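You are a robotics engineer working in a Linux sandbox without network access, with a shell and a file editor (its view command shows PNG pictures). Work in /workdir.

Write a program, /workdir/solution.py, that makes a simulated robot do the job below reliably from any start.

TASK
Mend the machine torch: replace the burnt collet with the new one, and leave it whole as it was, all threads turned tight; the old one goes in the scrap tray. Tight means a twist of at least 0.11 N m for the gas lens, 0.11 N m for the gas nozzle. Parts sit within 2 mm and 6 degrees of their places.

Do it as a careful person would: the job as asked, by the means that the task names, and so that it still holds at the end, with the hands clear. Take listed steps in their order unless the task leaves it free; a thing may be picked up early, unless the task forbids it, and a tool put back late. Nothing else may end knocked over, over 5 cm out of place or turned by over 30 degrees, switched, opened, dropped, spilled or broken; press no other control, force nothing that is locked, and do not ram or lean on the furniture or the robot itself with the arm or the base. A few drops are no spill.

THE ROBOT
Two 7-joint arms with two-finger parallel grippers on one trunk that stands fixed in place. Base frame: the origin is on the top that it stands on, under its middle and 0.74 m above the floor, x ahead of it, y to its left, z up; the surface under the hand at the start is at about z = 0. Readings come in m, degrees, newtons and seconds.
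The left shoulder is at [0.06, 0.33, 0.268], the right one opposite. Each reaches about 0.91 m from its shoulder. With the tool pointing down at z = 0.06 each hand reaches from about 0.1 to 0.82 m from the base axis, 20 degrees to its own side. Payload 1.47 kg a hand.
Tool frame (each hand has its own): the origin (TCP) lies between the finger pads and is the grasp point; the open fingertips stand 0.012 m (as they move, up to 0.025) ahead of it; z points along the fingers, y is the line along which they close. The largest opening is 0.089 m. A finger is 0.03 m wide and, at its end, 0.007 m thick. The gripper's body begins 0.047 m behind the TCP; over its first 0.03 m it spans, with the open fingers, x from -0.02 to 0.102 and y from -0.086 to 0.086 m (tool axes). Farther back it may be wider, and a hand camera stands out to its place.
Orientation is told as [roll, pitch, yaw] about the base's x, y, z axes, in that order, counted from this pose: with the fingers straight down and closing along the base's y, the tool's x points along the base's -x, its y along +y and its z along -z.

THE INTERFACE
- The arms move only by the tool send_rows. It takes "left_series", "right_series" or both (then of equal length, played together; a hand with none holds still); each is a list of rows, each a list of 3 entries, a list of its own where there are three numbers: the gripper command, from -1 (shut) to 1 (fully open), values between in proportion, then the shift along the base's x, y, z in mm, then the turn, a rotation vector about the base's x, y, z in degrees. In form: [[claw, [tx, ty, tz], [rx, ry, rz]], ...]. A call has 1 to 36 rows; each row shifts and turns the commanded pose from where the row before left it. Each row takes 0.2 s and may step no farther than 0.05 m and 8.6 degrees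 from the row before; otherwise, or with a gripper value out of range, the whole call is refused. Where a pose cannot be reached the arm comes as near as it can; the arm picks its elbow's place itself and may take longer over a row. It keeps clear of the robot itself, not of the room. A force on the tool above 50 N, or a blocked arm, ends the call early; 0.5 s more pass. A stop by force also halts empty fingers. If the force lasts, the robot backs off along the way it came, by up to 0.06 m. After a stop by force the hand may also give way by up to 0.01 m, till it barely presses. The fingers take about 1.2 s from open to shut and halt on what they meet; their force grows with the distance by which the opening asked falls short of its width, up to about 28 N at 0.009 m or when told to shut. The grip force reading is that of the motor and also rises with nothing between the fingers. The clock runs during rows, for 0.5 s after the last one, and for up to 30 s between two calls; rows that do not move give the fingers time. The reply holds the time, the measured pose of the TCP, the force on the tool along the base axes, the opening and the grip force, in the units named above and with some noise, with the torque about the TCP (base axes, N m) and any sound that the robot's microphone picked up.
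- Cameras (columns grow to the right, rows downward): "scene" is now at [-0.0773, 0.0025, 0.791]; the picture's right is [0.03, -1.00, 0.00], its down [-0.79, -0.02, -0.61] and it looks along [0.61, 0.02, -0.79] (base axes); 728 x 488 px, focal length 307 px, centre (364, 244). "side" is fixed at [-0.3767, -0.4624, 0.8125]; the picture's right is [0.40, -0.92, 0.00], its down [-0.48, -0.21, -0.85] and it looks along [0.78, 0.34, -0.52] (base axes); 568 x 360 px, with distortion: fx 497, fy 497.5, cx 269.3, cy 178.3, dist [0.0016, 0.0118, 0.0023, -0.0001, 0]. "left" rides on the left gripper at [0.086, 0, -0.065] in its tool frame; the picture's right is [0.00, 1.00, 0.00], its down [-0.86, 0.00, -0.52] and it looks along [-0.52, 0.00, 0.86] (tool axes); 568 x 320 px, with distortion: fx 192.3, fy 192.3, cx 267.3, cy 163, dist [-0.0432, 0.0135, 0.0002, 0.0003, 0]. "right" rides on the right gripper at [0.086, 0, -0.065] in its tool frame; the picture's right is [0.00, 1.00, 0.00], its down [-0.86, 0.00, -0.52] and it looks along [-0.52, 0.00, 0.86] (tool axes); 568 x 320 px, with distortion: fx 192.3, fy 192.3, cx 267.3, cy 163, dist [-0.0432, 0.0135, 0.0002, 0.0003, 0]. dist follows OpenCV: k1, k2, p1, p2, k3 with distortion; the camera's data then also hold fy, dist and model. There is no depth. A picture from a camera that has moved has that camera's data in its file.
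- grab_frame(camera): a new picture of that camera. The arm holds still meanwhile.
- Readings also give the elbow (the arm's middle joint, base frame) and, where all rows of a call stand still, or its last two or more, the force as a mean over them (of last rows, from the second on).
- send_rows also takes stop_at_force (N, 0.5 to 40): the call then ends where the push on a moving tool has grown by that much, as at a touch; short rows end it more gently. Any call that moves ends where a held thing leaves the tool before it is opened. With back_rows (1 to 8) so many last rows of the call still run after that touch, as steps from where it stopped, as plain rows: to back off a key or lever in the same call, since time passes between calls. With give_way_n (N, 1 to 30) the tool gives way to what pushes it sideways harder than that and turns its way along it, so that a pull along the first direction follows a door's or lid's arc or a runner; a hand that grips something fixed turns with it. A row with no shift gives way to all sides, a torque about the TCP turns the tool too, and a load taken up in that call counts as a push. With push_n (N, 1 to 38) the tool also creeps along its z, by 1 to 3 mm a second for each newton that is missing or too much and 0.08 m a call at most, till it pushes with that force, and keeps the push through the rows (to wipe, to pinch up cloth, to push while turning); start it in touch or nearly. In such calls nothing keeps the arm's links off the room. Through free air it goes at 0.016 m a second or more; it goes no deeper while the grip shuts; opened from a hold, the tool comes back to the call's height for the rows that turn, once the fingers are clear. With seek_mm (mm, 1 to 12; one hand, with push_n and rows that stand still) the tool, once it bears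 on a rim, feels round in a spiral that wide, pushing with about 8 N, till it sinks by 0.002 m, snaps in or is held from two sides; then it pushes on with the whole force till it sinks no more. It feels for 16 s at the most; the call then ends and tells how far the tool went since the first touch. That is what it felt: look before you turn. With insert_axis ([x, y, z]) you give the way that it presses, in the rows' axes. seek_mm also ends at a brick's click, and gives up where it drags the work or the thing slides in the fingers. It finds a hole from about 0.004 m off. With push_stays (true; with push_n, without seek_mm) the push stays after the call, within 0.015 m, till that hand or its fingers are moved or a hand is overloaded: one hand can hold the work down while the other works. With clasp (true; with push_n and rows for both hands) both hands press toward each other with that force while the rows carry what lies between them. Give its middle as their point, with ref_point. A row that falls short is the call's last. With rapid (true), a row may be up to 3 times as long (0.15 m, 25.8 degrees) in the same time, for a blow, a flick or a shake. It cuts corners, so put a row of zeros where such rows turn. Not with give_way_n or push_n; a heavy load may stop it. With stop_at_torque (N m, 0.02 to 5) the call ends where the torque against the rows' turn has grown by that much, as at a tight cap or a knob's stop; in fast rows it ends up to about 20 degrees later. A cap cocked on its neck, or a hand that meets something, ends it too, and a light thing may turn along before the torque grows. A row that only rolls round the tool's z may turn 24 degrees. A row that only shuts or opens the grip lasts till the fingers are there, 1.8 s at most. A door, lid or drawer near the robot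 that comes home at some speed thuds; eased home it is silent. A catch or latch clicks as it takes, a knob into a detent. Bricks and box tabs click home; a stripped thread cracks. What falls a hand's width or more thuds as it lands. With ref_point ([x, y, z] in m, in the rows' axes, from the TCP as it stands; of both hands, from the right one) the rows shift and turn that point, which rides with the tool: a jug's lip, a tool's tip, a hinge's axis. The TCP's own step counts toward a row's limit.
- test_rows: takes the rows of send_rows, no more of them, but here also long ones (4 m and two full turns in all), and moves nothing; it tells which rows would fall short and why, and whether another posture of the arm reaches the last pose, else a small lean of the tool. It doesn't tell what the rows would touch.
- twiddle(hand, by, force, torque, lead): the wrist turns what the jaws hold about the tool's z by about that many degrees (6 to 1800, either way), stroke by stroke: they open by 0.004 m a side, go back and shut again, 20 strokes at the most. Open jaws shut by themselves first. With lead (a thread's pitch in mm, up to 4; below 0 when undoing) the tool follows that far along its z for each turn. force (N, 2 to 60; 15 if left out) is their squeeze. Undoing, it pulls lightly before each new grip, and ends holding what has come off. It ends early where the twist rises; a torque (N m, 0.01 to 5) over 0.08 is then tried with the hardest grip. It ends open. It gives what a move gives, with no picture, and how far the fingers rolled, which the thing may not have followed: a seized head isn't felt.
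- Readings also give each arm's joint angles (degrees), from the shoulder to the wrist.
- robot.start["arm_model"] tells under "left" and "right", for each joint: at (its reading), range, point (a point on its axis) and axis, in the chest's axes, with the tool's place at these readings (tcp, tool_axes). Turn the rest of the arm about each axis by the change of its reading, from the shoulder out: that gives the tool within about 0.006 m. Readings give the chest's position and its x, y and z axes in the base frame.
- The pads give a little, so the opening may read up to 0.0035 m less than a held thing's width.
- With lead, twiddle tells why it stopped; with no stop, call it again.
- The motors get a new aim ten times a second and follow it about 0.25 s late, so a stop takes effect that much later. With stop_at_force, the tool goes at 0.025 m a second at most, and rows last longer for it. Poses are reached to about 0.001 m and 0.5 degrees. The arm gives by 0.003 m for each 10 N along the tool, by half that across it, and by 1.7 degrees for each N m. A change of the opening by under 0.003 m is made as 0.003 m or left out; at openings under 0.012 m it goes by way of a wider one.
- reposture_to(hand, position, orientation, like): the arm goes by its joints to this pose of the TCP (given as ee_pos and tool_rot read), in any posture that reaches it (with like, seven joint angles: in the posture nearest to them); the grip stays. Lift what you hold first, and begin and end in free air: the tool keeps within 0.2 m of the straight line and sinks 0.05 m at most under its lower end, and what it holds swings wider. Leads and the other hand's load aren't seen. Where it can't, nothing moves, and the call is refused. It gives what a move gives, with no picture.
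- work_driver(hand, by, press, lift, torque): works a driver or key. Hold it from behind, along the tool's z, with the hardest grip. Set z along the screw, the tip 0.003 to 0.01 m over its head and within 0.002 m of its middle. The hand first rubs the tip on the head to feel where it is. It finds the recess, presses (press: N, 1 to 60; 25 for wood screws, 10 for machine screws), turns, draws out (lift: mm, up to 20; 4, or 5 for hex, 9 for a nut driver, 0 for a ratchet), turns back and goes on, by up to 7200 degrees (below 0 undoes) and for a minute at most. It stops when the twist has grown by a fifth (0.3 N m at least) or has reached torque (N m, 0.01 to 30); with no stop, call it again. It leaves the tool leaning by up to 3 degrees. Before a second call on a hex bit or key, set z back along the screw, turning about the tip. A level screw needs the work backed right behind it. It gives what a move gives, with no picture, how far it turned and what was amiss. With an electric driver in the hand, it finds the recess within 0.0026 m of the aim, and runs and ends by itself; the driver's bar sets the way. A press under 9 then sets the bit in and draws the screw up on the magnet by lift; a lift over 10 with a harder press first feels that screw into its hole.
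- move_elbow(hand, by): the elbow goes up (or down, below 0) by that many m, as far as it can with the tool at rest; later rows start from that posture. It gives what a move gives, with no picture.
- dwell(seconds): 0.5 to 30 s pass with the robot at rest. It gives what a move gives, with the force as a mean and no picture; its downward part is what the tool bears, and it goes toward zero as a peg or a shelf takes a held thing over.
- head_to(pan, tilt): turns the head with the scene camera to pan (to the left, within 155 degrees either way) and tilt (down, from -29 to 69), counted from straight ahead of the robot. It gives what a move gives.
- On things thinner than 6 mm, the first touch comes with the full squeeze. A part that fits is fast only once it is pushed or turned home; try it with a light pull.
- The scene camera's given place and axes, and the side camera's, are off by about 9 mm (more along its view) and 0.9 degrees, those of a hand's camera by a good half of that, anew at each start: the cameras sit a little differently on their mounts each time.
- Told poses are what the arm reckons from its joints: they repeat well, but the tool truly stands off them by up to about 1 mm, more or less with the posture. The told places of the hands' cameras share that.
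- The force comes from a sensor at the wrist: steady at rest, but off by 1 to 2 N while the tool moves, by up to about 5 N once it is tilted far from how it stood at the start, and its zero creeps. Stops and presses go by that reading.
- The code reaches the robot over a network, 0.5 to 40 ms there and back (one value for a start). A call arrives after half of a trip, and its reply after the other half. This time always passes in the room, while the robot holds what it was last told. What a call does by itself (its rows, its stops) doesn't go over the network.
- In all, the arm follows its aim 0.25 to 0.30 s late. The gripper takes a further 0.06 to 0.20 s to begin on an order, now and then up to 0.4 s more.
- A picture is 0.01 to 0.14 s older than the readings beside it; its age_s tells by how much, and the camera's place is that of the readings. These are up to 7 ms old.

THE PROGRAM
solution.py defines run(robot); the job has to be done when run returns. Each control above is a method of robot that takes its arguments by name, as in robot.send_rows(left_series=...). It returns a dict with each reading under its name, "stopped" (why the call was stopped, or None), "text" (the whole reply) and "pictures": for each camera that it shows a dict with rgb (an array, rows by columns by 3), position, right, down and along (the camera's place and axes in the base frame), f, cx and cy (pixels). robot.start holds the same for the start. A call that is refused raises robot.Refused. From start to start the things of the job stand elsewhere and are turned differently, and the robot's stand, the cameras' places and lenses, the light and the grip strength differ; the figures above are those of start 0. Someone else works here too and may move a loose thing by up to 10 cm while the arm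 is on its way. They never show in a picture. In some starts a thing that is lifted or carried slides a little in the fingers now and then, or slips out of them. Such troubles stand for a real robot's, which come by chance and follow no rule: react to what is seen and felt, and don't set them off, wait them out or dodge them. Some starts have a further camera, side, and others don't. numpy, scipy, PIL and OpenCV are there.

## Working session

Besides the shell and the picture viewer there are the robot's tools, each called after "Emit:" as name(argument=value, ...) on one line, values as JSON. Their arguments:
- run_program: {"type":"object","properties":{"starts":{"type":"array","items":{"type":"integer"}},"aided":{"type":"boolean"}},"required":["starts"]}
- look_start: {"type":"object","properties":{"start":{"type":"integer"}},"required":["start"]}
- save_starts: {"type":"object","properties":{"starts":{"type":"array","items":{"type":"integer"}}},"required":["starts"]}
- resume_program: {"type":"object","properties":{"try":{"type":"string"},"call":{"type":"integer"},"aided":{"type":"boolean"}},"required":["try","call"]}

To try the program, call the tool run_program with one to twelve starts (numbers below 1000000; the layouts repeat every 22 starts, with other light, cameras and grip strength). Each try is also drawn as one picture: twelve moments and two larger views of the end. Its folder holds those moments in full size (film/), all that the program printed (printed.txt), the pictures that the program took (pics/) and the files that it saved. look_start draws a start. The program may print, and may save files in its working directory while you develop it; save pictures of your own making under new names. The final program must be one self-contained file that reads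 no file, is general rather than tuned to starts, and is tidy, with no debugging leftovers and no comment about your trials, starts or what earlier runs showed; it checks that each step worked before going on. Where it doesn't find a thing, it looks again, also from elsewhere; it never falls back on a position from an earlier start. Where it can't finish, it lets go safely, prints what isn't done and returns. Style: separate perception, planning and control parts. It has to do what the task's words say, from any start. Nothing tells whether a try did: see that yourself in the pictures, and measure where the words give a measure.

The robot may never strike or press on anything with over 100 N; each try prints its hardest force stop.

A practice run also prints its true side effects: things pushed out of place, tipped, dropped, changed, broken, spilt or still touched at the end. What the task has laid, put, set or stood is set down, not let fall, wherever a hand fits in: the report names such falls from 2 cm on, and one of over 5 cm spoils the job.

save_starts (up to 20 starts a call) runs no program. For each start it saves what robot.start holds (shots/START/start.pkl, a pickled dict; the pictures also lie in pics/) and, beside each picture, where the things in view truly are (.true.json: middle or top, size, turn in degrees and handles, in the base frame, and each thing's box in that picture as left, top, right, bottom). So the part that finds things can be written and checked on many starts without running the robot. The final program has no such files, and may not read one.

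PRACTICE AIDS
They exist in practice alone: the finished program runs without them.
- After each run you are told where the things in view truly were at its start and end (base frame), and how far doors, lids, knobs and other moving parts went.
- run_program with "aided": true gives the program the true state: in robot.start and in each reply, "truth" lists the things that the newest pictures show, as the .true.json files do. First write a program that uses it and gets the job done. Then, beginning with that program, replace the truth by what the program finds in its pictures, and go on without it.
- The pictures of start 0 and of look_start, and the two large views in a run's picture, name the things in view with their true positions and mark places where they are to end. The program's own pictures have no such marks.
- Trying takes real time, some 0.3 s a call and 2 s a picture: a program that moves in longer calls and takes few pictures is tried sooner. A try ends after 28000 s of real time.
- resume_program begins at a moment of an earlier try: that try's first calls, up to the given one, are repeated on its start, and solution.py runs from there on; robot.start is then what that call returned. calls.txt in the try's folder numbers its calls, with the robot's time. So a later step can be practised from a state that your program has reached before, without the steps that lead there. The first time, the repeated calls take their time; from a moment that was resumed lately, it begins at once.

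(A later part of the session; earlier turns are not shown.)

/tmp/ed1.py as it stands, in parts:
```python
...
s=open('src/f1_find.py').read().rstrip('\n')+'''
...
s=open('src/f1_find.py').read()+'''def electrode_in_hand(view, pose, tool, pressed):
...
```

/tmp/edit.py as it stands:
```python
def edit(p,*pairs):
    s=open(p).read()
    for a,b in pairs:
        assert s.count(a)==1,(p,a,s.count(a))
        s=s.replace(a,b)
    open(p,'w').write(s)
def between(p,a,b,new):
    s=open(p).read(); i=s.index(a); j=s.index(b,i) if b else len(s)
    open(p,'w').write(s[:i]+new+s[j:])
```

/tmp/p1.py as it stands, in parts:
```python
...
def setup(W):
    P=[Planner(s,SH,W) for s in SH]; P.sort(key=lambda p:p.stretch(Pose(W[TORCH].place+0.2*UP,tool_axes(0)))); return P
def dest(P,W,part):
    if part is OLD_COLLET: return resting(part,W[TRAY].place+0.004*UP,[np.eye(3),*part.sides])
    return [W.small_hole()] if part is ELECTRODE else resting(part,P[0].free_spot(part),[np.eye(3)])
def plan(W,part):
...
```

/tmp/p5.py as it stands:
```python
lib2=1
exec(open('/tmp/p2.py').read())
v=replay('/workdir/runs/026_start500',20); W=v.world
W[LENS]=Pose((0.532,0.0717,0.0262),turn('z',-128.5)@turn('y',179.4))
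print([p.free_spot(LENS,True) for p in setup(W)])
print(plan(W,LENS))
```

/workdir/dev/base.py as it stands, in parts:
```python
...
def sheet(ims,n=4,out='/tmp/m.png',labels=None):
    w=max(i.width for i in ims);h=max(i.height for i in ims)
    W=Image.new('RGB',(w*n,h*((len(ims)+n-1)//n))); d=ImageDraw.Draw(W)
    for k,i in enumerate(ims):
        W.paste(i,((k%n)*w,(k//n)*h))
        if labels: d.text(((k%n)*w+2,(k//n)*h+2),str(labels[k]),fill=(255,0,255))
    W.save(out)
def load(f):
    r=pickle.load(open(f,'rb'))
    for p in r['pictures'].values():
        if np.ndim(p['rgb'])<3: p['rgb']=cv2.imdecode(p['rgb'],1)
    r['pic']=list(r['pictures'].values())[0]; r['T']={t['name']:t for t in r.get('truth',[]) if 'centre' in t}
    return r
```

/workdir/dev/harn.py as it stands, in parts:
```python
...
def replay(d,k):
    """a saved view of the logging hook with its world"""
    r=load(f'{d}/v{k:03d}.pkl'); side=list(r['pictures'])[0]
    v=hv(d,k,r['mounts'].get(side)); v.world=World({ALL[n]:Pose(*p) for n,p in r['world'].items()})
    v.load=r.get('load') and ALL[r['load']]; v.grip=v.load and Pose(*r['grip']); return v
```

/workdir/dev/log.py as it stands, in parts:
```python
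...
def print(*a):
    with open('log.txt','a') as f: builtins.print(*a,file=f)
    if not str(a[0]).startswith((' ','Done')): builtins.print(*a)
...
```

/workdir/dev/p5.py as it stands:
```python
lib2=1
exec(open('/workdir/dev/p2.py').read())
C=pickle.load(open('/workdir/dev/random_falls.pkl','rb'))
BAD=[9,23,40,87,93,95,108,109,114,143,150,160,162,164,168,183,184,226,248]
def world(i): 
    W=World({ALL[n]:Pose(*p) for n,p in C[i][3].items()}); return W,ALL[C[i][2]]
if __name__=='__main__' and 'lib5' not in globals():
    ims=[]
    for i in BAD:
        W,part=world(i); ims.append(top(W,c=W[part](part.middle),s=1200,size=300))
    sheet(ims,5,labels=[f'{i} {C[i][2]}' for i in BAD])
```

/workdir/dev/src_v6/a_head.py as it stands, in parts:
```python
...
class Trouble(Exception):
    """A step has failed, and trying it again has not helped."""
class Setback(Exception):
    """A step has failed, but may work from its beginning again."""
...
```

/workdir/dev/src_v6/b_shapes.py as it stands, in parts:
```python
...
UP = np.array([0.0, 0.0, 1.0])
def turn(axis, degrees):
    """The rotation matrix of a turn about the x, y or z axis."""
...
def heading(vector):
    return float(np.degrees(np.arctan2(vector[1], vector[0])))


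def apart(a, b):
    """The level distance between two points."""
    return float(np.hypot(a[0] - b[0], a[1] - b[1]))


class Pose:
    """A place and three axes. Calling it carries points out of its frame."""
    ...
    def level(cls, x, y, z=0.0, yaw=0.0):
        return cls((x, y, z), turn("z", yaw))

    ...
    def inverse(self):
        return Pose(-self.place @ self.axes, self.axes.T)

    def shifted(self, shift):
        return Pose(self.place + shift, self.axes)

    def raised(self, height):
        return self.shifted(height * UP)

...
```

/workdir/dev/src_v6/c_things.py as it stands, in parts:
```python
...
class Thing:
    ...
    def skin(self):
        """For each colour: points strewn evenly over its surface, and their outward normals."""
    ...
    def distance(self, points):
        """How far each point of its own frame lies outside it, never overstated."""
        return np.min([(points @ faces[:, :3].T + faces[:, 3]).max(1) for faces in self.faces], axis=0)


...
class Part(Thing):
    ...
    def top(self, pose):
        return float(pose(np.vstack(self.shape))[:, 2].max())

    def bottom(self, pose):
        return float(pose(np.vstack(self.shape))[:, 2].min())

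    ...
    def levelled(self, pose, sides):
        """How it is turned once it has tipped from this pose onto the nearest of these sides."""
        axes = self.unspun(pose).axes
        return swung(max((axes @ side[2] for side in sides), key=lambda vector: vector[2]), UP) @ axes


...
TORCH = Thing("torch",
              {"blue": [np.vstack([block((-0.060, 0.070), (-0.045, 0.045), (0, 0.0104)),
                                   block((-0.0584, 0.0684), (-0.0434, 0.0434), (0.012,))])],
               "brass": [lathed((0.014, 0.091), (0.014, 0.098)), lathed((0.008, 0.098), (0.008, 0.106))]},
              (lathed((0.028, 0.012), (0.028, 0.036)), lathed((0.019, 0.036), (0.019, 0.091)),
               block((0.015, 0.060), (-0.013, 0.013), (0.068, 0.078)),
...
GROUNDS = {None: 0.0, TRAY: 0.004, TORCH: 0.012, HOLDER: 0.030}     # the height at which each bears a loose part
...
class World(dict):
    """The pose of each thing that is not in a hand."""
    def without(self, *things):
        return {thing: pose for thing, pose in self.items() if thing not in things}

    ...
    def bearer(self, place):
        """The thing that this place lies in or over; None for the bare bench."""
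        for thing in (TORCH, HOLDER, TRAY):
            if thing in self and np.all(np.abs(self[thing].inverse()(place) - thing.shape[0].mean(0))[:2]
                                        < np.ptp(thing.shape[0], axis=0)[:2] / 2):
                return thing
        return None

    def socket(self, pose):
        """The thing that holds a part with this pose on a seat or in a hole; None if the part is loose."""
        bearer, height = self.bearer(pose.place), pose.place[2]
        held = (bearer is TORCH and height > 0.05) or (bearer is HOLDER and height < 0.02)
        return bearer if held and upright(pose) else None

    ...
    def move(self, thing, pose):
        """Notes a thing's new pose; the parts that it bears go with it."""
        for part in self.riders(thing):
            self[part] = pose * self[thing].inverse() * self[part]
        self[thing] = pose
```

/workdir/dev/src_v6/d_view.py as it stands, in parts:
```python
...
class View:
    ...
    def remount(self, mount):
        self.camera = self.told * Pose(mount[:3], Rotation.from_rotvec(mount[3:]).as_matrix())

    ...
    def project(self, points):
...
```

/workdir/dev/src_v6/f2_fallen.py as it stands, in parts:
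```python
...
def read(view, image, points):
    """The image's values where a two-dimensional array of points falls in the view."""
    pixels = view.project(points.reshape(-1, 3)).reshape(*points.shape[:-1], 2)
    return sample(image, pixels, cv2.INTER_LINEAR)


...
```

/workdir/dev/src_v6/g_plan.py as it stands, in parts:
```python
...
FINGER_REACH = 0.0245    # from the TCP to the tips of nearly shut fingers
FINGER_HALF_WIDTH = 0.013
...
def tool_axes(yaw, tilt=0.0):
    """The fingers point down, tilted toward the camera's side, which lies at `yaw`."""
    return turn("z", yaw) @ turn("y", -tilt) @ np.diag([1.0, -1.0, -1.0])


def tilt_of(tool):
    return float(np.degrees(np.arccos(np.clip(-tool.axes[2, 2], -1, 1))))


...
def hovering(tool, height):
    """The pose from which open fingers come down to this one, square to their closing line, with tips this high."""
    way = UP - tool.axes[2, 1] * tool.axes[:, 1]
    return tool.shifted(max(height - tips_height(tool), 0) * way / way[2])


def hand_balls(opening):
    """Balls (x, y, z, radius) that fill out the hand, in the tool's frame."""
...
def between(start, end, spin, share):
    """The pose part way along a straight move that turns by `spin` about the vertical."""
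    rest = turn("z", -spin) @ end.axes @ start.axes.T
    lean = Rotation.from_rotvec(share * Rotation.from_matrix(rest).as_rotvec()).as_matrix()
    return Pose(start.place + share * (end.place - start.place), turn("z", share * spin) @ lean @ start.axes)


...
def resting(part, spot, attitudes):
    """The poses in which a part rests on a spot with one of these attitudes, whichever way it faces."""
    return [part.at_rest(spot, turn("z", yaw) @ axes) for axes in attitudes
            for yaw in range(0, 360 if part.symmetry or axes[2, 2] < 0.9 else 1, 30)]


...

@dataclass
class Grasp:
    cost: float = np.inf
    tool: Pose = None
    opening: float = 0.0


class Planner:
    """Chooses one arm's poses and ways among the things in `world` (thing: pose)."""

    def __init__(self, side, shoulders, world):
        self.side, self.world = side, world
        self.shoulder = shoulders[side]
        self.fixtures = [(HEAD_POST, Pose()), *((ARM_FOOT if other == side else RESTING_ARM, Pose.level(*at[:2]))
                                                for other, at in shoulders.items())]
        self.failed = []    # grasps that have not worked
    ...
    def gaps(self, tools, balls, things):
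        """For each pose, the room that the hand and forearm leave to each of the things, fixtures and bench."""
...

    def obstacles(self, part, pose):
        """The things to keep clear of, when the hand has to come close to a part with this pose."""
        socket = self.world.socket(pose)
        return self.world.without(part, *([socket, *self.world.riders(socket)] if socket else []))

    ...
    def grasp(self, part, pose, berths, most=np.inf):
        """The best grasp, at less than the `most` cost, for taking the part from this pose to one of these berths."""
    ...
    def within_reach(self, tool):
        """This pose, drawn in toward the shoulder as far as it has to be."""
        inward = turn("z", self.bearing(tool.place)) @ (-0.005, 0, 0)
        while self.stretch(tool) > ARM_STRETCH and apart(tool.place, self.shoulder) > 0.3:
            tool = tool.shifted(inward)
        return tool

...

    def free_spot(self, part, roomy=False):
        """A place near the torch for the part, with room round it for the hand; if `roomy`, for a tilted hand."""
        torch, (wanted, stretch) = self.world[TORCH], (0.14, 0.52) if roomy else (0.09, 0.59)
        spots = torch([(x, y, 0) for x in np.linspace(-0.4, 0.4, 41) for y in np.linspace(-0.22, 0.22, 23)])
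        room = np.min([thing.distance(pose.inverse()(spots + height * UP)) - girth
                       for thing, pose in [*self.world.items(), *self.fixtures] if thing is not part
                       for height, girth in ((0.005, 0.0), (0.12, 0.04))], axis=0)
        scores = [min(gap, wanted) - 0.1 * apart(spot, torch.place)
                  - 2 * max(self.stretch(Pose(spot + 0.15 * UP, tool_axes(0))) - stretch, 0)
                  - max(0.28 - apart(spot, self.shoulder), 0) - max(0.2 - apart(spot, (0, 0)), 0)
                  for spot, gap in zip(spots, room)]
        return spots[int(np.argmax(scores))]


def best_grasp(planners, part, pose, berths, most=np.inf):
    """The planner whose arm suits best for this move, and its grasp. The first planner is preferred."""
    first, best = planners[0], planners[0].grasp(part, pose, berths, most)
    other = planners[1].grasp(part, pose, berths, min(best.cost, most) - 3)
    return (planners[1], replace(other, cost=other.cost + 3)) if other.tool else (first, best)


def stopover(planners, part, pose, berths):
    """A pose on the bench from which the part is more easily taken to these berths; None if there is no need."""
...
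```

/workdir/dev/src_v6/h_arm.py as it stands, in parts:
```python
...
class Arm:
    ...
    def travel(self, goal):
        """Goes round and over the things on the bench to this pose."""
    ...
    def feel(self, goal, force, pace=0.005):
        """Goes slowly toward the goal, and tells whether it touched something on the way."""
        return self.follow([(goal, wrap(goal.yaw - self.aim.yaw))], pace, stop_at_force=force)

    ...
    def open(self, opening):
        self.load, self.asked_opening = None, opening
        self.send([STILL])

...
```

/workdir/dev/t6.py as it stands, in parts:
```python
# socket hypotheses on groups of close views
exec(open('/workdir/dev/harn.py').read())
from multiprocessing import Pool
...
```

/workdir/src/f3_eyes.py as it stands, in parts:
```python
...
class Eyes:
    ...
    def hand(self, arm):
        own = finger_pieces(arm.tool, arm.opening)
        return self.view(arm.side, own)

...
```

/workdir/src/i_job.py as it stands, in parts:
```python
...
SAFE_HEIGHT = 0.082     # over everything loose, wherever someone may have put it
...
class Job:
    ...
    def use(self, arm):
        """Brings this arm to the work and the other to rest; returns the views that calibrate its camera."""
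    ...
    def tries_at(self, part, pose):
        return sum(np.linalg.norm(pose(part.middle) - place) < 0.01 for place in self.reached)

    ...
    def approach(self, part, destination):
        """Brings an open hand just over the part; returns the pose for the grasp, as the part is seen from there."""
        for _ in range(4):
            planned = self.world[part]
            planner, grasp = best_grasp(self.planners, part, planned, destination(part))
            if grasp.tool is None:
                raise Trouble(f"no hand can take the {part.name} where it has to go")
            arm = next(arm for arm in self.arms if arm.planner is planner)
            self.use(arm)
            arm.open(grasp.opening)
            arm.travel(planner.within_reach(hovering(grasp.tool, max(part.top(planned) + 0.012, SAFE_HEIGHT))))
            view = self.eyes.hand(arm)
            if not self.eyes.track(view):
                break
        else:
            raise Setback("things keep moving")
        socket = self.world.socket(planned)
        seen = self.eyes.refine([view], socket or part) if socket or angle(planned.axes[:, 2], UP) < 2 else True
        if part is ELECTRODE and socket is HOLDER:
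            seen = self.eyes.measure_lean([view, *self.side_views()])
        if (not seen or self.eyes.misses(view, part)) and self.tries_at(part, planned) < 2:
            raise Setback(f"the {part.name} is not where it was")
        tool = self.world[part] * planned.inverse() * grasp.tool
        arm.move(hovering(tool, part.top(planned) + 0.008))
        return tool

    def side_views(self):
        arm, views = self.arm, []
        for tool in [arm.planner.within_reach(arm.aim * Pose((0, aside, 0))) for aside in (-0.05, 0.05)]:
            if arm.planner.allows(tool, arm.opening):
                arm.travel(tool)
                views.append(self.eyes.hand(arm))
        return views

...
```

```bash
cd /workdir; cat > /tmp/e5.py <<'EOF'
exec(open('/workdir/dev/edit.py').read())
between('/workdir/src/g_plan.py','    def free_spot(','def best_grasp(','''    def openness(self, part, spots, roomy):
        """How well the hand gets at the part on each of these spots of the bench; if `roomy`, a tilted hand."""
        wanted, stretch = (0.14, 0.52) if roomy else (0.09, 0.59)
        room = np.min([thing.distance(pose.inverse()(spots + height * UP)) - girth
                       for thing, pose in [*self.world.items(), *self.fixtures] if thing is not part
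                       for height, girth in ((0.005, 0.0), (0.12, 0.04))], axis=0)
        return [min(gap, wanted) - 0.1 * apart(spot, self.world[TORCH].place)
                - 2 * max(self.stretch(Pose(spot + 0.15 * UP, tool_axes(0))) - stretch, 0)
                - max(0.28 - apart(spot, self.shoulder), 0) - max(0.2 - apart(spot, (0, 0)), 0)
                for spot, gap in zip(spots, room)]

    def free_spot(self, part, roomy=False):
        """An open place near the torch for the part."""
        spots = self.world[TORCH](list(product(np.linspace(-0.4, 0.4, 41), np.linspace(-0.22, 0.22, 23), [0])))
        return spots[int(np.argmax(self.openness(part, spots, roomy)))]

    def shove(self, part, pose):
        """The best push with shut fingers for bringing a loose part into the open."""
        others, best = self.world.without(part), Shove()
        points, middle = pose(np.vstack(part.shape)), pose(part.middle) * (1, 1, 0)
        attitudes = [tool_axes(yaw, tilt) for yaw in range(0, 360, 20) for tilt in (0, -20, 20, -35, 35, -50, 50)]
        shifts = [turn("z", bearing) @ (length, 0, 0) for bearing in range(0, 360, 15) for length in (0.03, 0.06)]
        before, *after = self.openness(part, middle + np.array([np.zeros(3), *shifts]), False)
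        for gain, shift in sorted(zip(np.subtract(after, before), shifts), key=lambda option: -option[0]):
            swept = np.vstack([points + share * shift for share in np.linspace(0.2, 1, 5)])
            if gain < 0.005 or -300 * gain > best.cost or any(
                    thing.distance(at.inverse()(swept)).min() < -0.0025 for thing, at in others.items()):
                continue
            way = shift / np.linalg.norm(shift)
            rear = min((points - middle) @ way)
            for back, aside in product((0.010, 0.018), (0, -0.008, 0.008)):
                toe = middle + (rear - back) * way + aside * np.cross(UP, way) + (part.bottom(pose) + 0.002) * UP
                tools = [Pose(toe, axes) * Pose((FINGER_HALF_WIDTH * np.sign(axes[2, 0]), 0, -FINGER_REACH))
                         for axes in attitudes]
                costs = self.costs(tools, 0.0, self.world, 0.03)
                for share in (1.0, 0.3, 0.65):
                    fit = np.flatnonzero(np.isfinite(costs))
                    moved = [tools[k].shifted(share * (shift + back * way)) for k in fit]
                    costs[fit] = np.maximum(costs[fit], self.costs(moved, 0.0, others))
                cost = 0.3 * costs.min() + 2 * (aside != 0) - 300 * gain
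                if cost < best.cost:
                    best = Shove(cost, tools[int(np.argmin(costs))], shift + back * way)
        return best


''')
edit('/workdir/src/g_plan.py',("""class Planner:""","""@dataclass
class Shove:
    cost: float = np.inf
    tool: Pose = None
    shift: np.ndarray = None


class Planner:"""))
EOF
python3 /tmp/e5.py
cat > dev/p6.py <<'EOF'
lib5=1
exec(open('/workdir/dev/p5.py').read())
def case(i):
    W,part=world(i); txt=f'{i} {part.name}'; ims=[]
    for _ in range(4):
        P=setup(W); t0=time.time()
        sh=min(((p.shove(part,W[part]),p) for p in P),key=lambda o:o[0].cost); s,p=sh
        if s.tool is None: return txt+' NO SHOVE %.1fs'%(time.time()-t0)
        txt+=f' || shove {p.side[0]} cost {s.cost:.0f} tilt {tilt_of(s.tool):.0f} dir {heading(s.shift):.0f} len {1000*np.linalg.norm(s.shift):.0f} {time.time()-t0:.1f}s'
        q=W[part].shifted(s.shift*(1-0.012/np.linalg.norm(s.shift)))
        W[part]=q.raised(GROUNDS[W.bearer(q(part.middle))]-part.bottom(q))
        ok,t=plan(World(W),part); txt+=t
        if ok: break
    return txt
if __name__=='__main__':
  with Pool(2) as p:
    for t in p.imap(case,[int(a) for a in sys.argv[1:]] or BAD[1:]): print(t,flush=True)
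EOF
time OMP_NUM_THREADS=1 python3 dev/p6.py
```

```text
23 wire guide || shove r cost -10 tilt 35 dir 165 len 48 1.7s | r stop cost 18 tilt 0>0 open 44 tips 27.0 | r dest cost 33 tilt 35>55 open 44 tips 5.6 13.1s
40 electrode || shove l cost -6 tilt 50 dir 105 len 48 0.5s NONE 16.8s || shove l cost -42 tilt 20 dir 150 len 78 0.3s | l* dest cost 41 tilt 45>45 open 24 tips 2.0 0.6s
87 electrode NO SHOVE 7.2s
93 gas lens NO SHOVE 1.4s
95 wire guide || shove r cost -3 tilt 50 dir -135 len 78 3.0s | r stop cost 6 tilt 0>0 open 44 tips 12.0 | r dest cost 33 tilt 35>55 open 44 tips 5.6 7.8s
108 wire guide || shove r cost 1 tilt 35 dir 120 len 78 3.4s | r dest cost 28 tilt 10>10 open 42 tips 8.6 0.1s
109 gas nozzle || shove r cost 7 tilt 50 dir -120 len 48 4.2s | r dest cost 13 tilt 20>20 open 56 tips 8.4 0.2s
114 new collet || shove l cost -14 tilt 35 dir 105 len 40 3.8s | r stop cost 16 tilt 6>6 open 51 tips 14.8 | r dest cost 32 tilt 35>49 open 33 tips 2.7 5.7s
143 wire guide || shove r cost -25 tilt 35 dir -165 len 70 0.5s NONE 21.5s NO SHOVE 2.3s
150 new collet || shove r cost 3 tilt 50 dir 180 len 78 5.0s NONE 20.0s || shove r cost -5 tilt 20 dir 105 len 70 0.9s | r stop cost 7 tilt 0>0 open 33 tips 3.9 | r dest cost 31 tilt 45>39 open 33 tips 2.6 5.1s
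160 electrode || shove r cost 0 tilt 35 dir -90 len 78 5.7s | r stop cost 17 tilt 20>20 open 24 tips 2.0 | r dest cost 38 tilt 45>45 open 24 tips 2.0 11.2s
162 new collet || shove l cost -11 tilt 50 dir -165 len 78 4.1s | r stop cost 31 tilt 6>6 open 51 tips 5.8 | r dest cost 31 tilt 45>39 open 33 tips 2.6 8.6s
164 electrode || shove r cost -3 tilt 20 dir 90 len 78 3.3s | l* dest cost 50 tilt 35>55 open 24 tips 2.0 8.4s
168 wire guide || shove l cost -4 tilt 20 dir 0 len 48 1.9s NONE 1.9s NO SHOVE 0.1s
183 electrode || shove r cost -7 tilt 50 dir -105 len 70 0.5s NONE 21.7s || shove r cost -40 tilt 35 dir -150 len 70 0.6s | r stop cost 20 tilt 20>20 open 24 tips 2.0 | r dest cost 38 tilt 45>45 open 24 tips 2.0 11.2s
184 electrode || shove l cost -41 tilt 20 dir 135 len 78 0.3s | r stop cost 15 tilt 20>20 open 24 tips 2.0 | r dest cost 38 tilt 45>45 open 24 tips 2.0 10.5s
226 gas nozzle NO SHOVE 3.8s
248 electrode NO SHOVE 6.7s
real	1m58.106s
user	3m40.975s
sys	0m0.474s
```

```bash
cd /workdir; cat > /tmp/e6.py <<'EOF'
exec(open('/workdir/dev/edit.py').read())
between('/workdir/src/g_plan.py','    def shove(','def best_grasp(','''    def shove(self, part, pose):
        """The best push with shut fingers for bringing a loose part into the open."""
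        others, best = self.world.without(part), Shove()
        points, middle = pose(part.skin[part.colour][0]), pose(part.middle) * (1, 1, 0)
        shifts = [turn("z", bearing) @ (length, 0, 0) for bearing in range(0, 360, 15) for length in (0.03, 0.06)]
        before, *after = self.openness(part, middle + np.array([np.zeros(3), *shifts]), False)
        for loss, shift in sorted(zip(300 * np.subtract(before, after), shifts), key=lambda option: option[0]):
            swept = np.vstack([points + share * shift for share in np.linspace(0.2, 1, 5)])
            if any(thing.distance(at.inverse()(swept)).min() < -0.0025 for thing, at in others.items()):
                continue
            frame = Pose.level(*middle[:2], part.bottom(pose) + 0.002, heading(shift))
            ahead, across, _ = frame.inverse()(points).T
            for back, aside in product((0.010, 0.018), (0, 0.5 * across.min(), 0.5 * across.max(),
                                                        across.min(), across.max())):
                cost = loss + 200 * abs(aside)
                if cost < min(best.cost, 10):
                    toe = frame((ahead[np.abs(across - aside) < 0.01].min() - back, aside, 0))
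                    stroke = shift + back * frame.axes[:, 0]
                    awkward, tool = self.sweeping(part, toe, stroke)
                    best = min(best, Shove(cost + 0.3 * awkward, tool, stroke), key=lambda option: option.cost)
        return best

    def sweeping(self, part, toe, stroke):
        """The least cost of sweeping the fingers' lowest edge from this point onto the part, and the tool's pose."""
        attitudes = [tool_axes(yaw, tilt) for yaw in range(0, 360, 20) for tilt in (0, -20, 20, -35, 35, -50, 50)]
        tools = [Pose(toe, axes) * Pose((FINGER_HALF_WIDTH * np.sign(axes[2, 0]), 0, -FINGER_REACH))
                 for axes in attitudes]
        costs = self.costs(tools, 0.0, self.world, 0.03)
        for share in (1.0, 0.3, 0.65):
            fit = np.flatnonzero(np.isfinite(costs))
            later = self.costs([tools[k].shifted(share * stroke) for k in fit], 0.0, self.world.without(part))
            costs[fit] = np.maximum(costs[fit], later)
        return float(costs.min()), tools[int(np.argmin(costs))]


''')
EOF
python3 /tmp/e6.py; time OMP_NUM_THREADS=1 python3 dev/p6.py
```

```text
23 wire guide || shove r cost 16 tilt 50 dir 75 len 48 2.7s NONE 21.9s NO SHOVE 3.3s
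40 electrode || shove l cost -17 tilt 50 dir 90 len 70 2.1s NONE 17.6s || shove l cost -37 tilt 20 dir 150 len 78 0.8s | l* dest cost 41 tilt 45>45 open 24 tips 2.0 0.6s
87 electrode || shove l cost -4 tilt 0 dir -135 len 70 5.6s | l* dest cost 47 tilt 35>55 open 24 tips 2.0 4.3s
93 gas lens || shove r cost 6 tilt 35 dir 45 len 48 7.4s NONE 21.1s || shove l cost -25 tilt 50 dir 135 len 78 5.3s NONE 33.4s NO SHOVE 3.5s
95 wire guide || shove r cost -2 tilt 35 dir -135 len 78 3.7s | r stop cost 6 tilt 0>0 open 44 tips 12.0 | r dest cost 33 tilt 35>55 open 44 tips 5.6 9.3s
108 wire guide || shove r cost 6 tilt 0 dir -45 len 48 8.0s NONE 1.9s || shove r cost -7 tilt 35 dir 75 len 78 3.3s | r dest cost 1 tilt 0>0 open 56 tips 10.0 0.1s
109 gas nozzle || shove r cost 3 tilt 50 dir -120 len 78 7.9s | r dest cost 2 tilt 0>0 open 56 tips 11.0 0.2s
114 new collet || shove l cost -37 tilt 20 dir 105 len 70 6.7s | r stop cost 52 tilt 0>0 open 19 tips 6.9 | r dest cost 32 tilt 35>49 open 33 tips 2.7 12.2s
143 wire guide NO SHOVE 6.9s
150 new collet || shove r cost 1 tilt 35 dir 180 len 78 12.6s NONE 23.6s || shove r cost -5 tilt 20 dir 105 len 70 1.4s | r stop cost 7 tilt 0>0 open 33 tips 3.9 | r dest cost 31 tilt 45>39 open 33 tips 2.6 5.2s
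160 electrode || shove r cost 3 tilt 20 dir 135 len 40 13.7s | l* dest cost 49 tilt 35>55 open 24 tips 2.0 8.4s
162 new collet || shove l cost -11 tilt 50 dir -165 len 78 8.5s | r stop cost 31 tilt 6>6 open 51 tips 5.8 | r dest cost 31 tilt 45>39 open 33 tips 2.6 10.5s
164 electrode || shove l cost -3 tilt 35 dir 90 len 78 4.3s | l* dest cost 50 tilt 35>55 open 24 tips 2.0 9.2s
168 wire guide || shove l cost -4 tilt 20 dir 0 len 48 4.2s NONE 1.9s || shove l cost 5 tilt 20 dir -30 len 48 3.4s NONE 1.7s || shove l cost 9 tilt 0 dir -45 len 48 11.4s NONE 2.7s || shove l cost 2 tilt 20 dir 150 len 48 12.0s NONE 2.5s
183 electrode || shove r cost -6 tilt 50 dir -105 len 70 2.0s NONE 25.4s || shove r cost -40 tilt 35 dir -150 len 70 2.4s | r stop cost 20 tilt 20>20 open 24 tips 2.0 | r dest cost 38 tilt 45>45 open 24 tips 2.0 12.0s
184 electrode || shove l cost -41 tilt 20 dir 135 len 78 0.7s | r stop cost 15 tilt 20>20 open 24 tips 2.0 | r dest cost 38 tilt 45>45 open 24 tips 2.0 10.5s
226 gas nozzle NO SHOVE 2.8s
248 electrode || shove r cost 3 tilt 0 dir 0 len 48 15.3s | l* stop cost 36 tilt 35>35 open 24 tips 2.0 | r dest cost 43 tilt 35>55 open 24 tips 2.0 15.6s
real	3m42.297s
user	6m18.927s
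sys	0m1.085s
```

```bash
cd /workdir; python3 - <<'EOF'
exec(open('/workdir/dev/edit.py').read())
edit('/workdir/src/g_plan.py',("product((0.010, 0.018), (0, 0.5 * across.min(), 0.5 * across.max(),\n                                                        across.min(), across.max())):",
 "product((0.010, 0.018, 0.030), np.linspace(across.min(), across.max(), 5)):"))
edit('/workdir/dev/p6.py',("""        if s.tool is None: return""","""        pickle.dump({k.name:(q.place,q.axes) for k,q in W.items()},open(f'/tmp/w{i}.pkl','wb'))
        if s.tool is None: return"""))
EOF
time OMP_NUM_THREADS=1 python3 dev/p6.py 23 93 168; cat > /tmp/a.py <<'EOF'
lib5=1
exec(open('/workdir/dev/p5.py').read())
ims=[]
for i in (23,93,168):
    W=World({ALL[n]:Pose(*p) for n,p in pickle.load(open(f'/tmp/w{i}.pkl','rb')).items()}); part=ALL[C[i][2]]
    print(W[part].place); ims.append(top(W,c=W[part](part.middle),s=1000,size=450))
sheet(ims,3)
EOF
python3 /tmp/a.py
```

```text
23 wire guide || shove r cost 14 tilt 50 dir 90 len 60 4.5s NONE 25.3s || shove r cost 11 tilt 35 dir -30 len 60 4.8s | r stop cost 33 tilt 20>20 open 44 tips 18.0 | r dest cost 33 tilt 35>55 open 44 tips 5.6 16.1s
93 gas lens || shove r cost 5 tilt 35 dir 45 len 60 12.1s NONE 23.1s NO SHOVE 0.1s
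168 wire guide || shove l cost -4 tilt 20 dir 0 len 48 5.2s NONE 1.6s || shove l cost 5 tilt 20 dir -30 len 60 4.6s NONE 1.7s || shove l cost -3 tilt 35 dir 150 len 60 8.1s NONE 1.7s || shove l cost 5 tilt 20 dir -30 len 60 4.7s NONE 1.7s
[ 0.7235 -0.0332  0.018 ]
[ 0.662  -0.0538  0.011 ]
[ 0.1148 -0.1645  0.    ]
real	1m5.660s
user	1m39.737s
sys	0m0.406s
```

View /tmp/m.png

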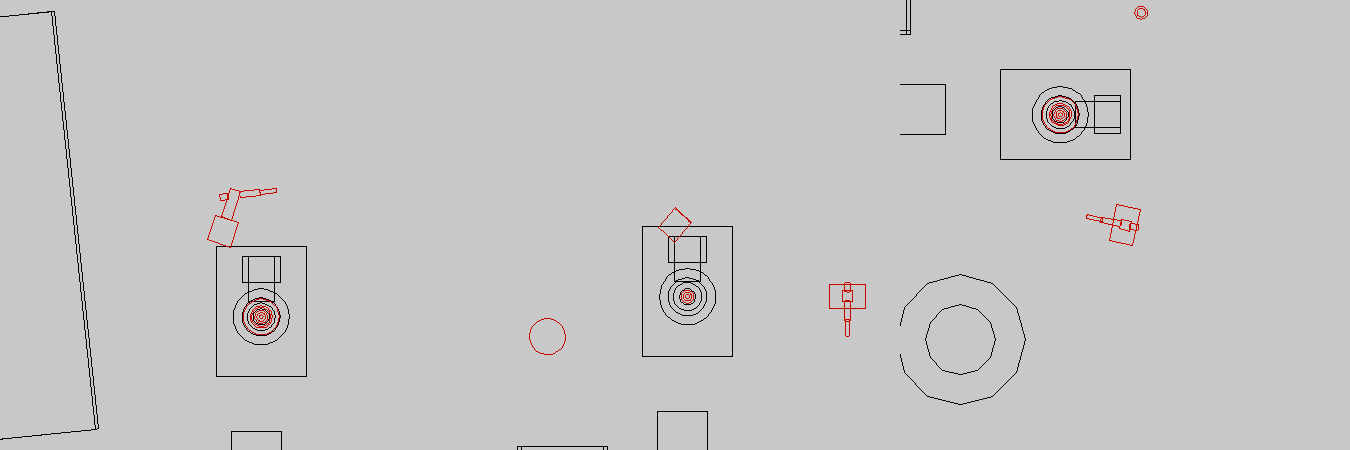

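```bash
cd /workdir; cat > /tmp/e7.py <<'EOF'
exec(open('/workdir/dev/edit.py').read())
edit('/workdir/src/g_plan.py',
("""            swept = np.vstack([points + share * shift for share in np.linspace(0.2, 1, 5)])
            if any(thing.distance(at.inverse()(swept)).min() < -0.0025 for thing, at in others.items()):
                continue
""","""            gaps = [min(thing.distance(at.inverse()(points + share * shift)).min() for thing, at in others.items())
                    for share in np.linspace(0, 1, 6)]
            if min(gaps) < min(gaps[0], 0) - 0.002:
                continue
"""),
("""        return float(costs.min()), tools[int(np.argmin(costs))]


def best_grasp""","""        return next(((cost, tool) for cost, tool in sorted(zip(costs, tools), key=lambda option: option[0])
                     if np.isinf(cost) or self.open_above(tool, 0.0, self.world)), (np.inf, None))


def best_grasp"""),
("""    def obstacles(self""","""    def open_above(self, tool, opening, things):
        \"\"\"Whether the hand can come down to this pose without meeting anything that overhangs.\"\"\"
        column = [hovering(tool, height) for height in (0.03, 0.045, 0.06, 0.075, 0.09)]
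        return self.gaps(column, hand_balls(opening), things).min() > 0.001

    def obstacles(self"""),
("""                    if cost < best.cost:
                        cost += self.placing""","""                    if cost < best.cost and self.open_above(tool, opening, things):
                        cost += self.placing"""))
edit('/workdir/src/i_job.py',
("""            if grasp.tool is None:
                raise Trouble(f"no hand can take the {part.name} where it has to go")
""","""            if grasp.tool is None or (self.tries_at(part, planned) > 3 and not self.world.socket(planned)):
                self.dislodge(part)
                raise Setback(f"the {part.name} had to be pushed into the open")
"""),
("""    def side_views(self):""","""    def dislodge(self, part):
        \"\"\"Pushes a loose part that the fingers can't get round toward the open.\"\"\"
        pose = self.world[part]
        arm, shove = min(((arm, arm.planner.shove(part, pose)) for arm in self.arms),
                         key=lambda option: option[1].cost + 3 * (option[0] is not self.arm))
        if shove.tool is None or self.world.socket(pose):
            raise Trouble(f"no hand can take the {part.name} where it has to go")
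        self.use(arm)
        arm.open(0.0)
        arm.travel(arm.planner.within_reach(hovering(shove.tool, SAFE_HEIGHT)))
        arm.move(shove.tool.raised(0.025))
        if arm.feel(shove.tool.raised(-0.003), 3):
            arm.move(arm.aim.raised(0.001))
        if arm.tool.place[2] < shove.tool.place[2] + 0.003:
            arm.feel(arm.aim.shifted(shove.shift), 8)
            self.world[part] = pose.shifted(0.7 * shove.shift)
            arm.move(arm.aim.shifted(0.003 * UP - 0.1 * shove.shift))
        arm.move(arm.planner.within_reach(arm.aim.raised(0.04)))

    def side_views(self):"""))
EOF
python3 /tmp/e7.py; cat > /tmp/a.py <<'EOF'
lib5=1
exec(open('/workdir/dev/p5.py').read())
W,part=world(9); P=setup(W)
pose=W[part]; b=dest(P,W,part); stop=stopover(P,part,pose,b); print(stop.place,stop.axes)
W[part]=stop; pose=stop
for pl in P:
    spot=pl.free_spot(part,True); print(pl.side,spot)
    for option in resting(part,spot,[part.levelled(pose,[s]) for s in part.sides]):
        print(round(heading(option.axes[:,2])),best_grasp(P,part,option,b)[1].cost,best_grasp(P,part,pose,[option])[1].cost)
sheet([top(W,c=(0.4,0),s=700,size=700)],1)
EOF
python3 /tmp/a.py
```

```text
[0.2   0.065 0.026] [[-0.2658 -0.964   0.    ]
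 [-0.964   0.2658  0.    ]
 [-0.      0.     -1.    ]]
right [0.2   0.065 0.   ]
75 35.796668436126154 inf
105 inf inf
135 inf 61.36957065450743
165 inf 36.877016016782505
-165 inf 60.33761527088811
-135 inf 37.17141004827503
-105 inf 35.390294019655016
-75 inf inf
-45 inf inf
-15 36.54566849962807 inf
15 58.28230984639756 inf
45 37.02450556396071 inf
left [0.2   0.065 0.   ]
75 35.796668436126154 inf
105 inf inf
135 inf 61.36957065450743
165 inf 36.877016016782505
-165 inf 60.33761527088811
-135 inf 37.17141004827503
-105 inf 35.390294019655016
-75 inf inf
-45 inf inf
-15 36.54566849962807 inf
15 58.28230984639756 inf
45 37.02450556396071 inf
```

View /tmp/m.png

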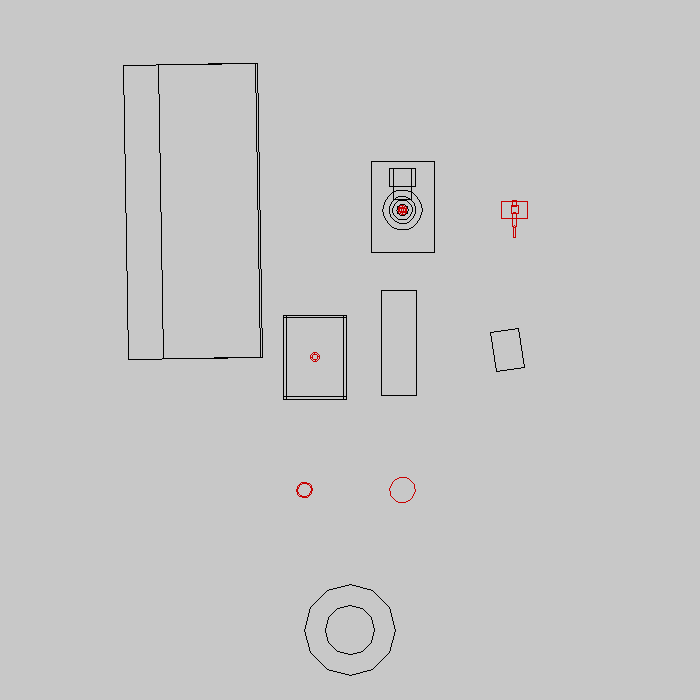

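```bash
cd /workdir; cat > /tmp/a.py <<'EOF'
exec(open('/workdir/dev/harn.py').read())
ims=[]
for s in (601,602,603,606,612,613,614,618,619):
    d=f'/workdir/runs/029_start{s}'; v=replay(d,2); W=replay(d,9).world
    im=Image.fromarray(np.asarray(v.r['pic']['rgb'])); D=ImageDraw.Draw(im)
    for hx,hy,col in ((0.4,0.22,(255,0,0)),):
        q=v.project(W[TORCH]([(-hx,-hy,0),(hx,-hy,0),(hx,hy,0),(-hx,hy,0),(-hx,-hy,0)])); D.line([tuple(a) for a in q],fill=col)
    ims.append(im.resize((546,366)))
sheet(ims,3)
EOF
python3 /tmp/a.py
```

```text
(no output)
```

View /tmp/m.png

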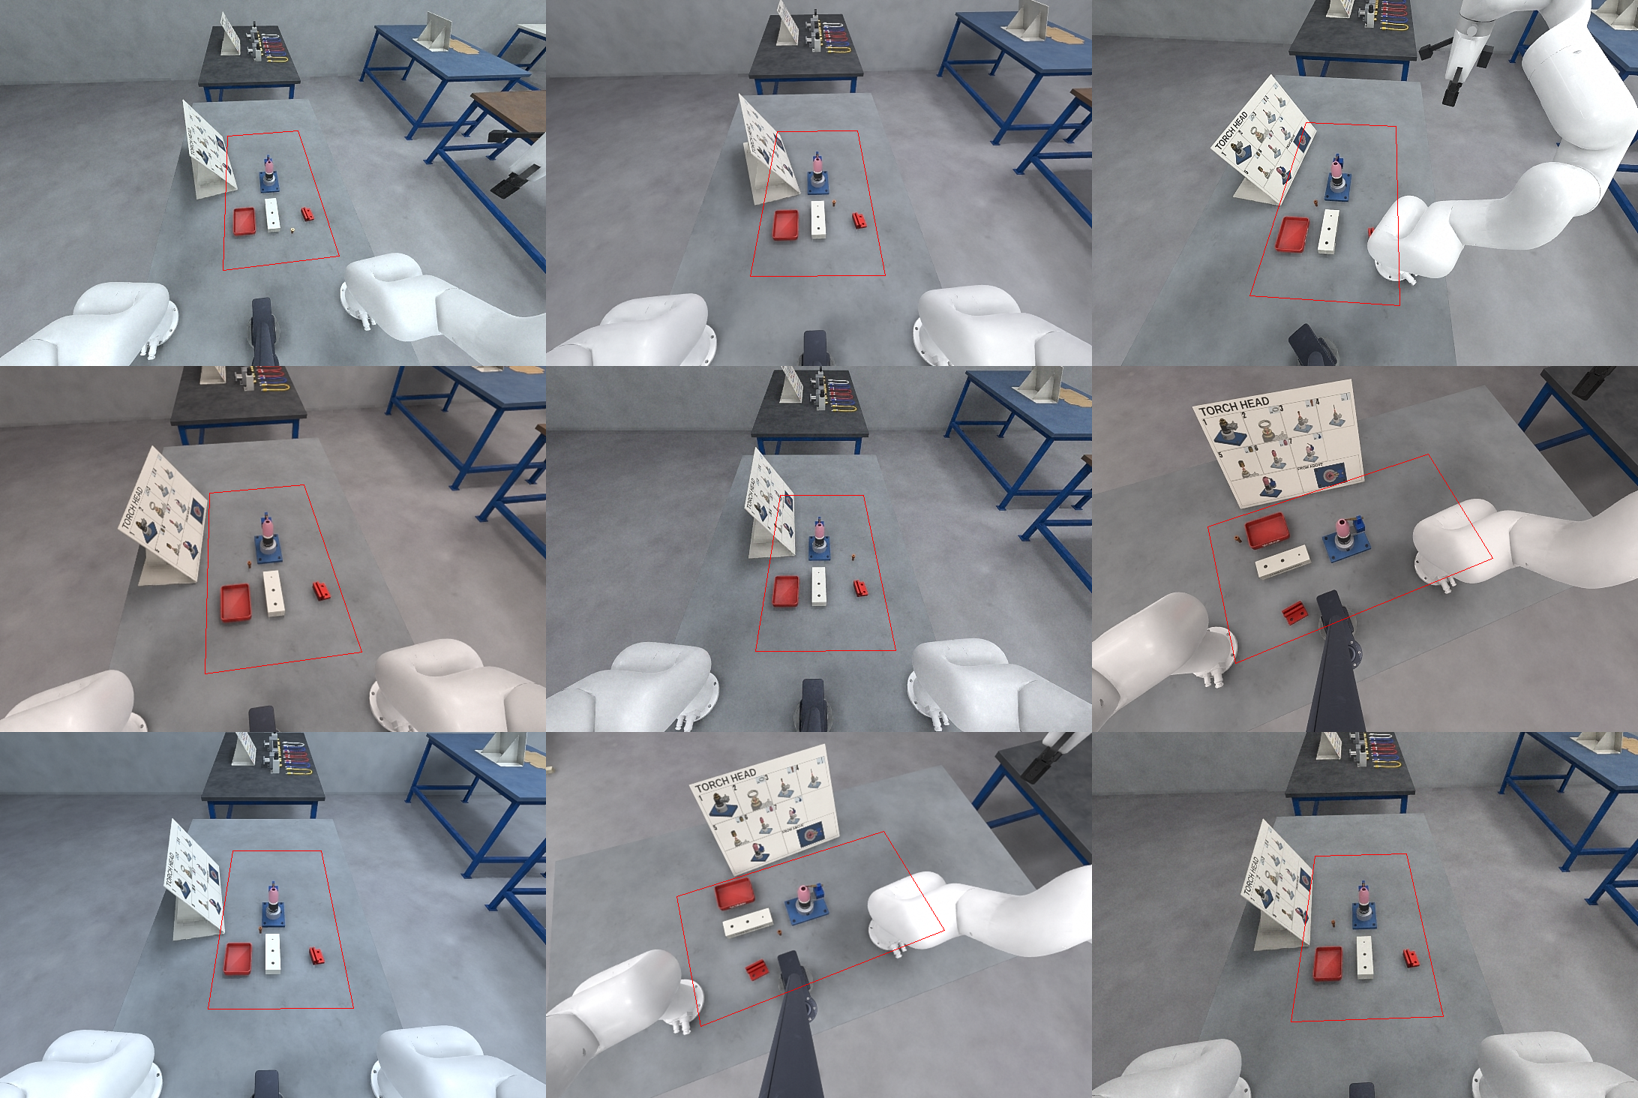

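```bash
cd /workdir; cat > /tmp/a.py <<'EOF'
exec(open('/workdir/dev/harn.py').read())
ims=[]
for s in (601,602,603,606,612,613,614,618):
    d=f'/workdir/runs/029_start{s}'; v=replay(d,2); W=replay(d,9).world; v.remount(replay(d,9).r['mounts']['scene'])
    xs,ys=np.meshgrid(np.arange(0.7,-0.7,-0.003),np.arange(0.65,-0.65,-0.003),indexing='ij')
    pts=W[TORCH](np.stack([xs,ys,0*xs],-1).reshape(-1,3)).reshape(*xs.shape,3)
    im=read(v,v.image,pts); im=(im-0.6)*300
    im=Image.fromarray(np.clip(im,0,255).astype('uint8')); D=ImageDraw.Draw(im)
    for y in np.arange(-0.6,0.61,0.1):
        c=(0.65-y)/0.003; D.line([(c,225),(c,241)],fill=(255,255,0)); D.text((c-8,243),'%.1f'%y,fill=(255,255,0))
    ims.append(im)
sheet(ims,4)
EOF
python3 /tmp/a.py
python3 - <<'EOF'
import re,glob,numpy as np
for f in sorted(glob.glob('/workdir/runs/02[3-9]_start*/log.txt')):
    L=open(f).read().split('\n'); last=None
    for i,l in enumerate(L):
        if l.startswith('DROP'):
            last=(l,np.array([float(x) for x in re.findall(r'-?\d+\.\d*',l)]))
        if last and 'find_part True' in l:
            p=np.array([float(x) for x in re.findall(r'-?\d+\.\d*',l.split('[')[1].split(']')[0])])
            if len(last[1])==3: print(f[14:26],last[0][5:20].split('[')[0],'h %.2f'%last[1][2],'moved %.3f'%np.hypot(*(p-last[1])[:2]))
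            last=None
EOF
```

```text
026_start500 gas lens  h 0.17 moved 0.039
026_start503 gas nozzle  h 0.17 moved 0.013
026_start503 gas lens  h 0.17 moved 0.013
026_start503 wire guide  h 0.15 moved 0.010
027_start500 gas lens  h 0.18 moved 0.101
027_start501 electrode  h 0.14 moved 0.170
027_start502 wire guide  h 0.17 moved 0.192
027_start502 electrode  h 0.15 moved 0.140
027_start502 wire guide  h 0.15 moved 0.104
027_start504 wire guide  h 0.17 moved 0.224
027_start504 burnt collet  h 0.12 moved 0.057
027_start504 electrode  h 0.15 moved 0.050
027_start505 burnt collet  h 0.11 moved 0.009
027_start505 electrode  h 0.15 moved 0.005
027_start505 gas nozzle  h 0.18 moved 0.027
027_start506 wire guide  h 0.17 moved 0.350
027_start506 new collet  h 0.13 moved 0.166
027_start506 electrode  h 0.15 moved 0.205
027_start507 wire guide  h 0.11 moved 0.017
027_start508 gas nozzle  h 0.17 moved 0.004
027_start508 burnt collet  h 0.11 moved 0.001
027_start508 gas lens  h 0.08 moved 0.030
027_start509 gas nozzle  h 0.17 moved 0.002
027_start509 gas lens  h 0.17 moved 0.080
027_start509 gas lens  h 0.18 moved 0.176
027_start510 gas lens  h 0.17 moved 0.059
027_start510 electrode  h 0.14 moved 0.026
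027_start510 new collet  h 0.09 moved 0.007
```

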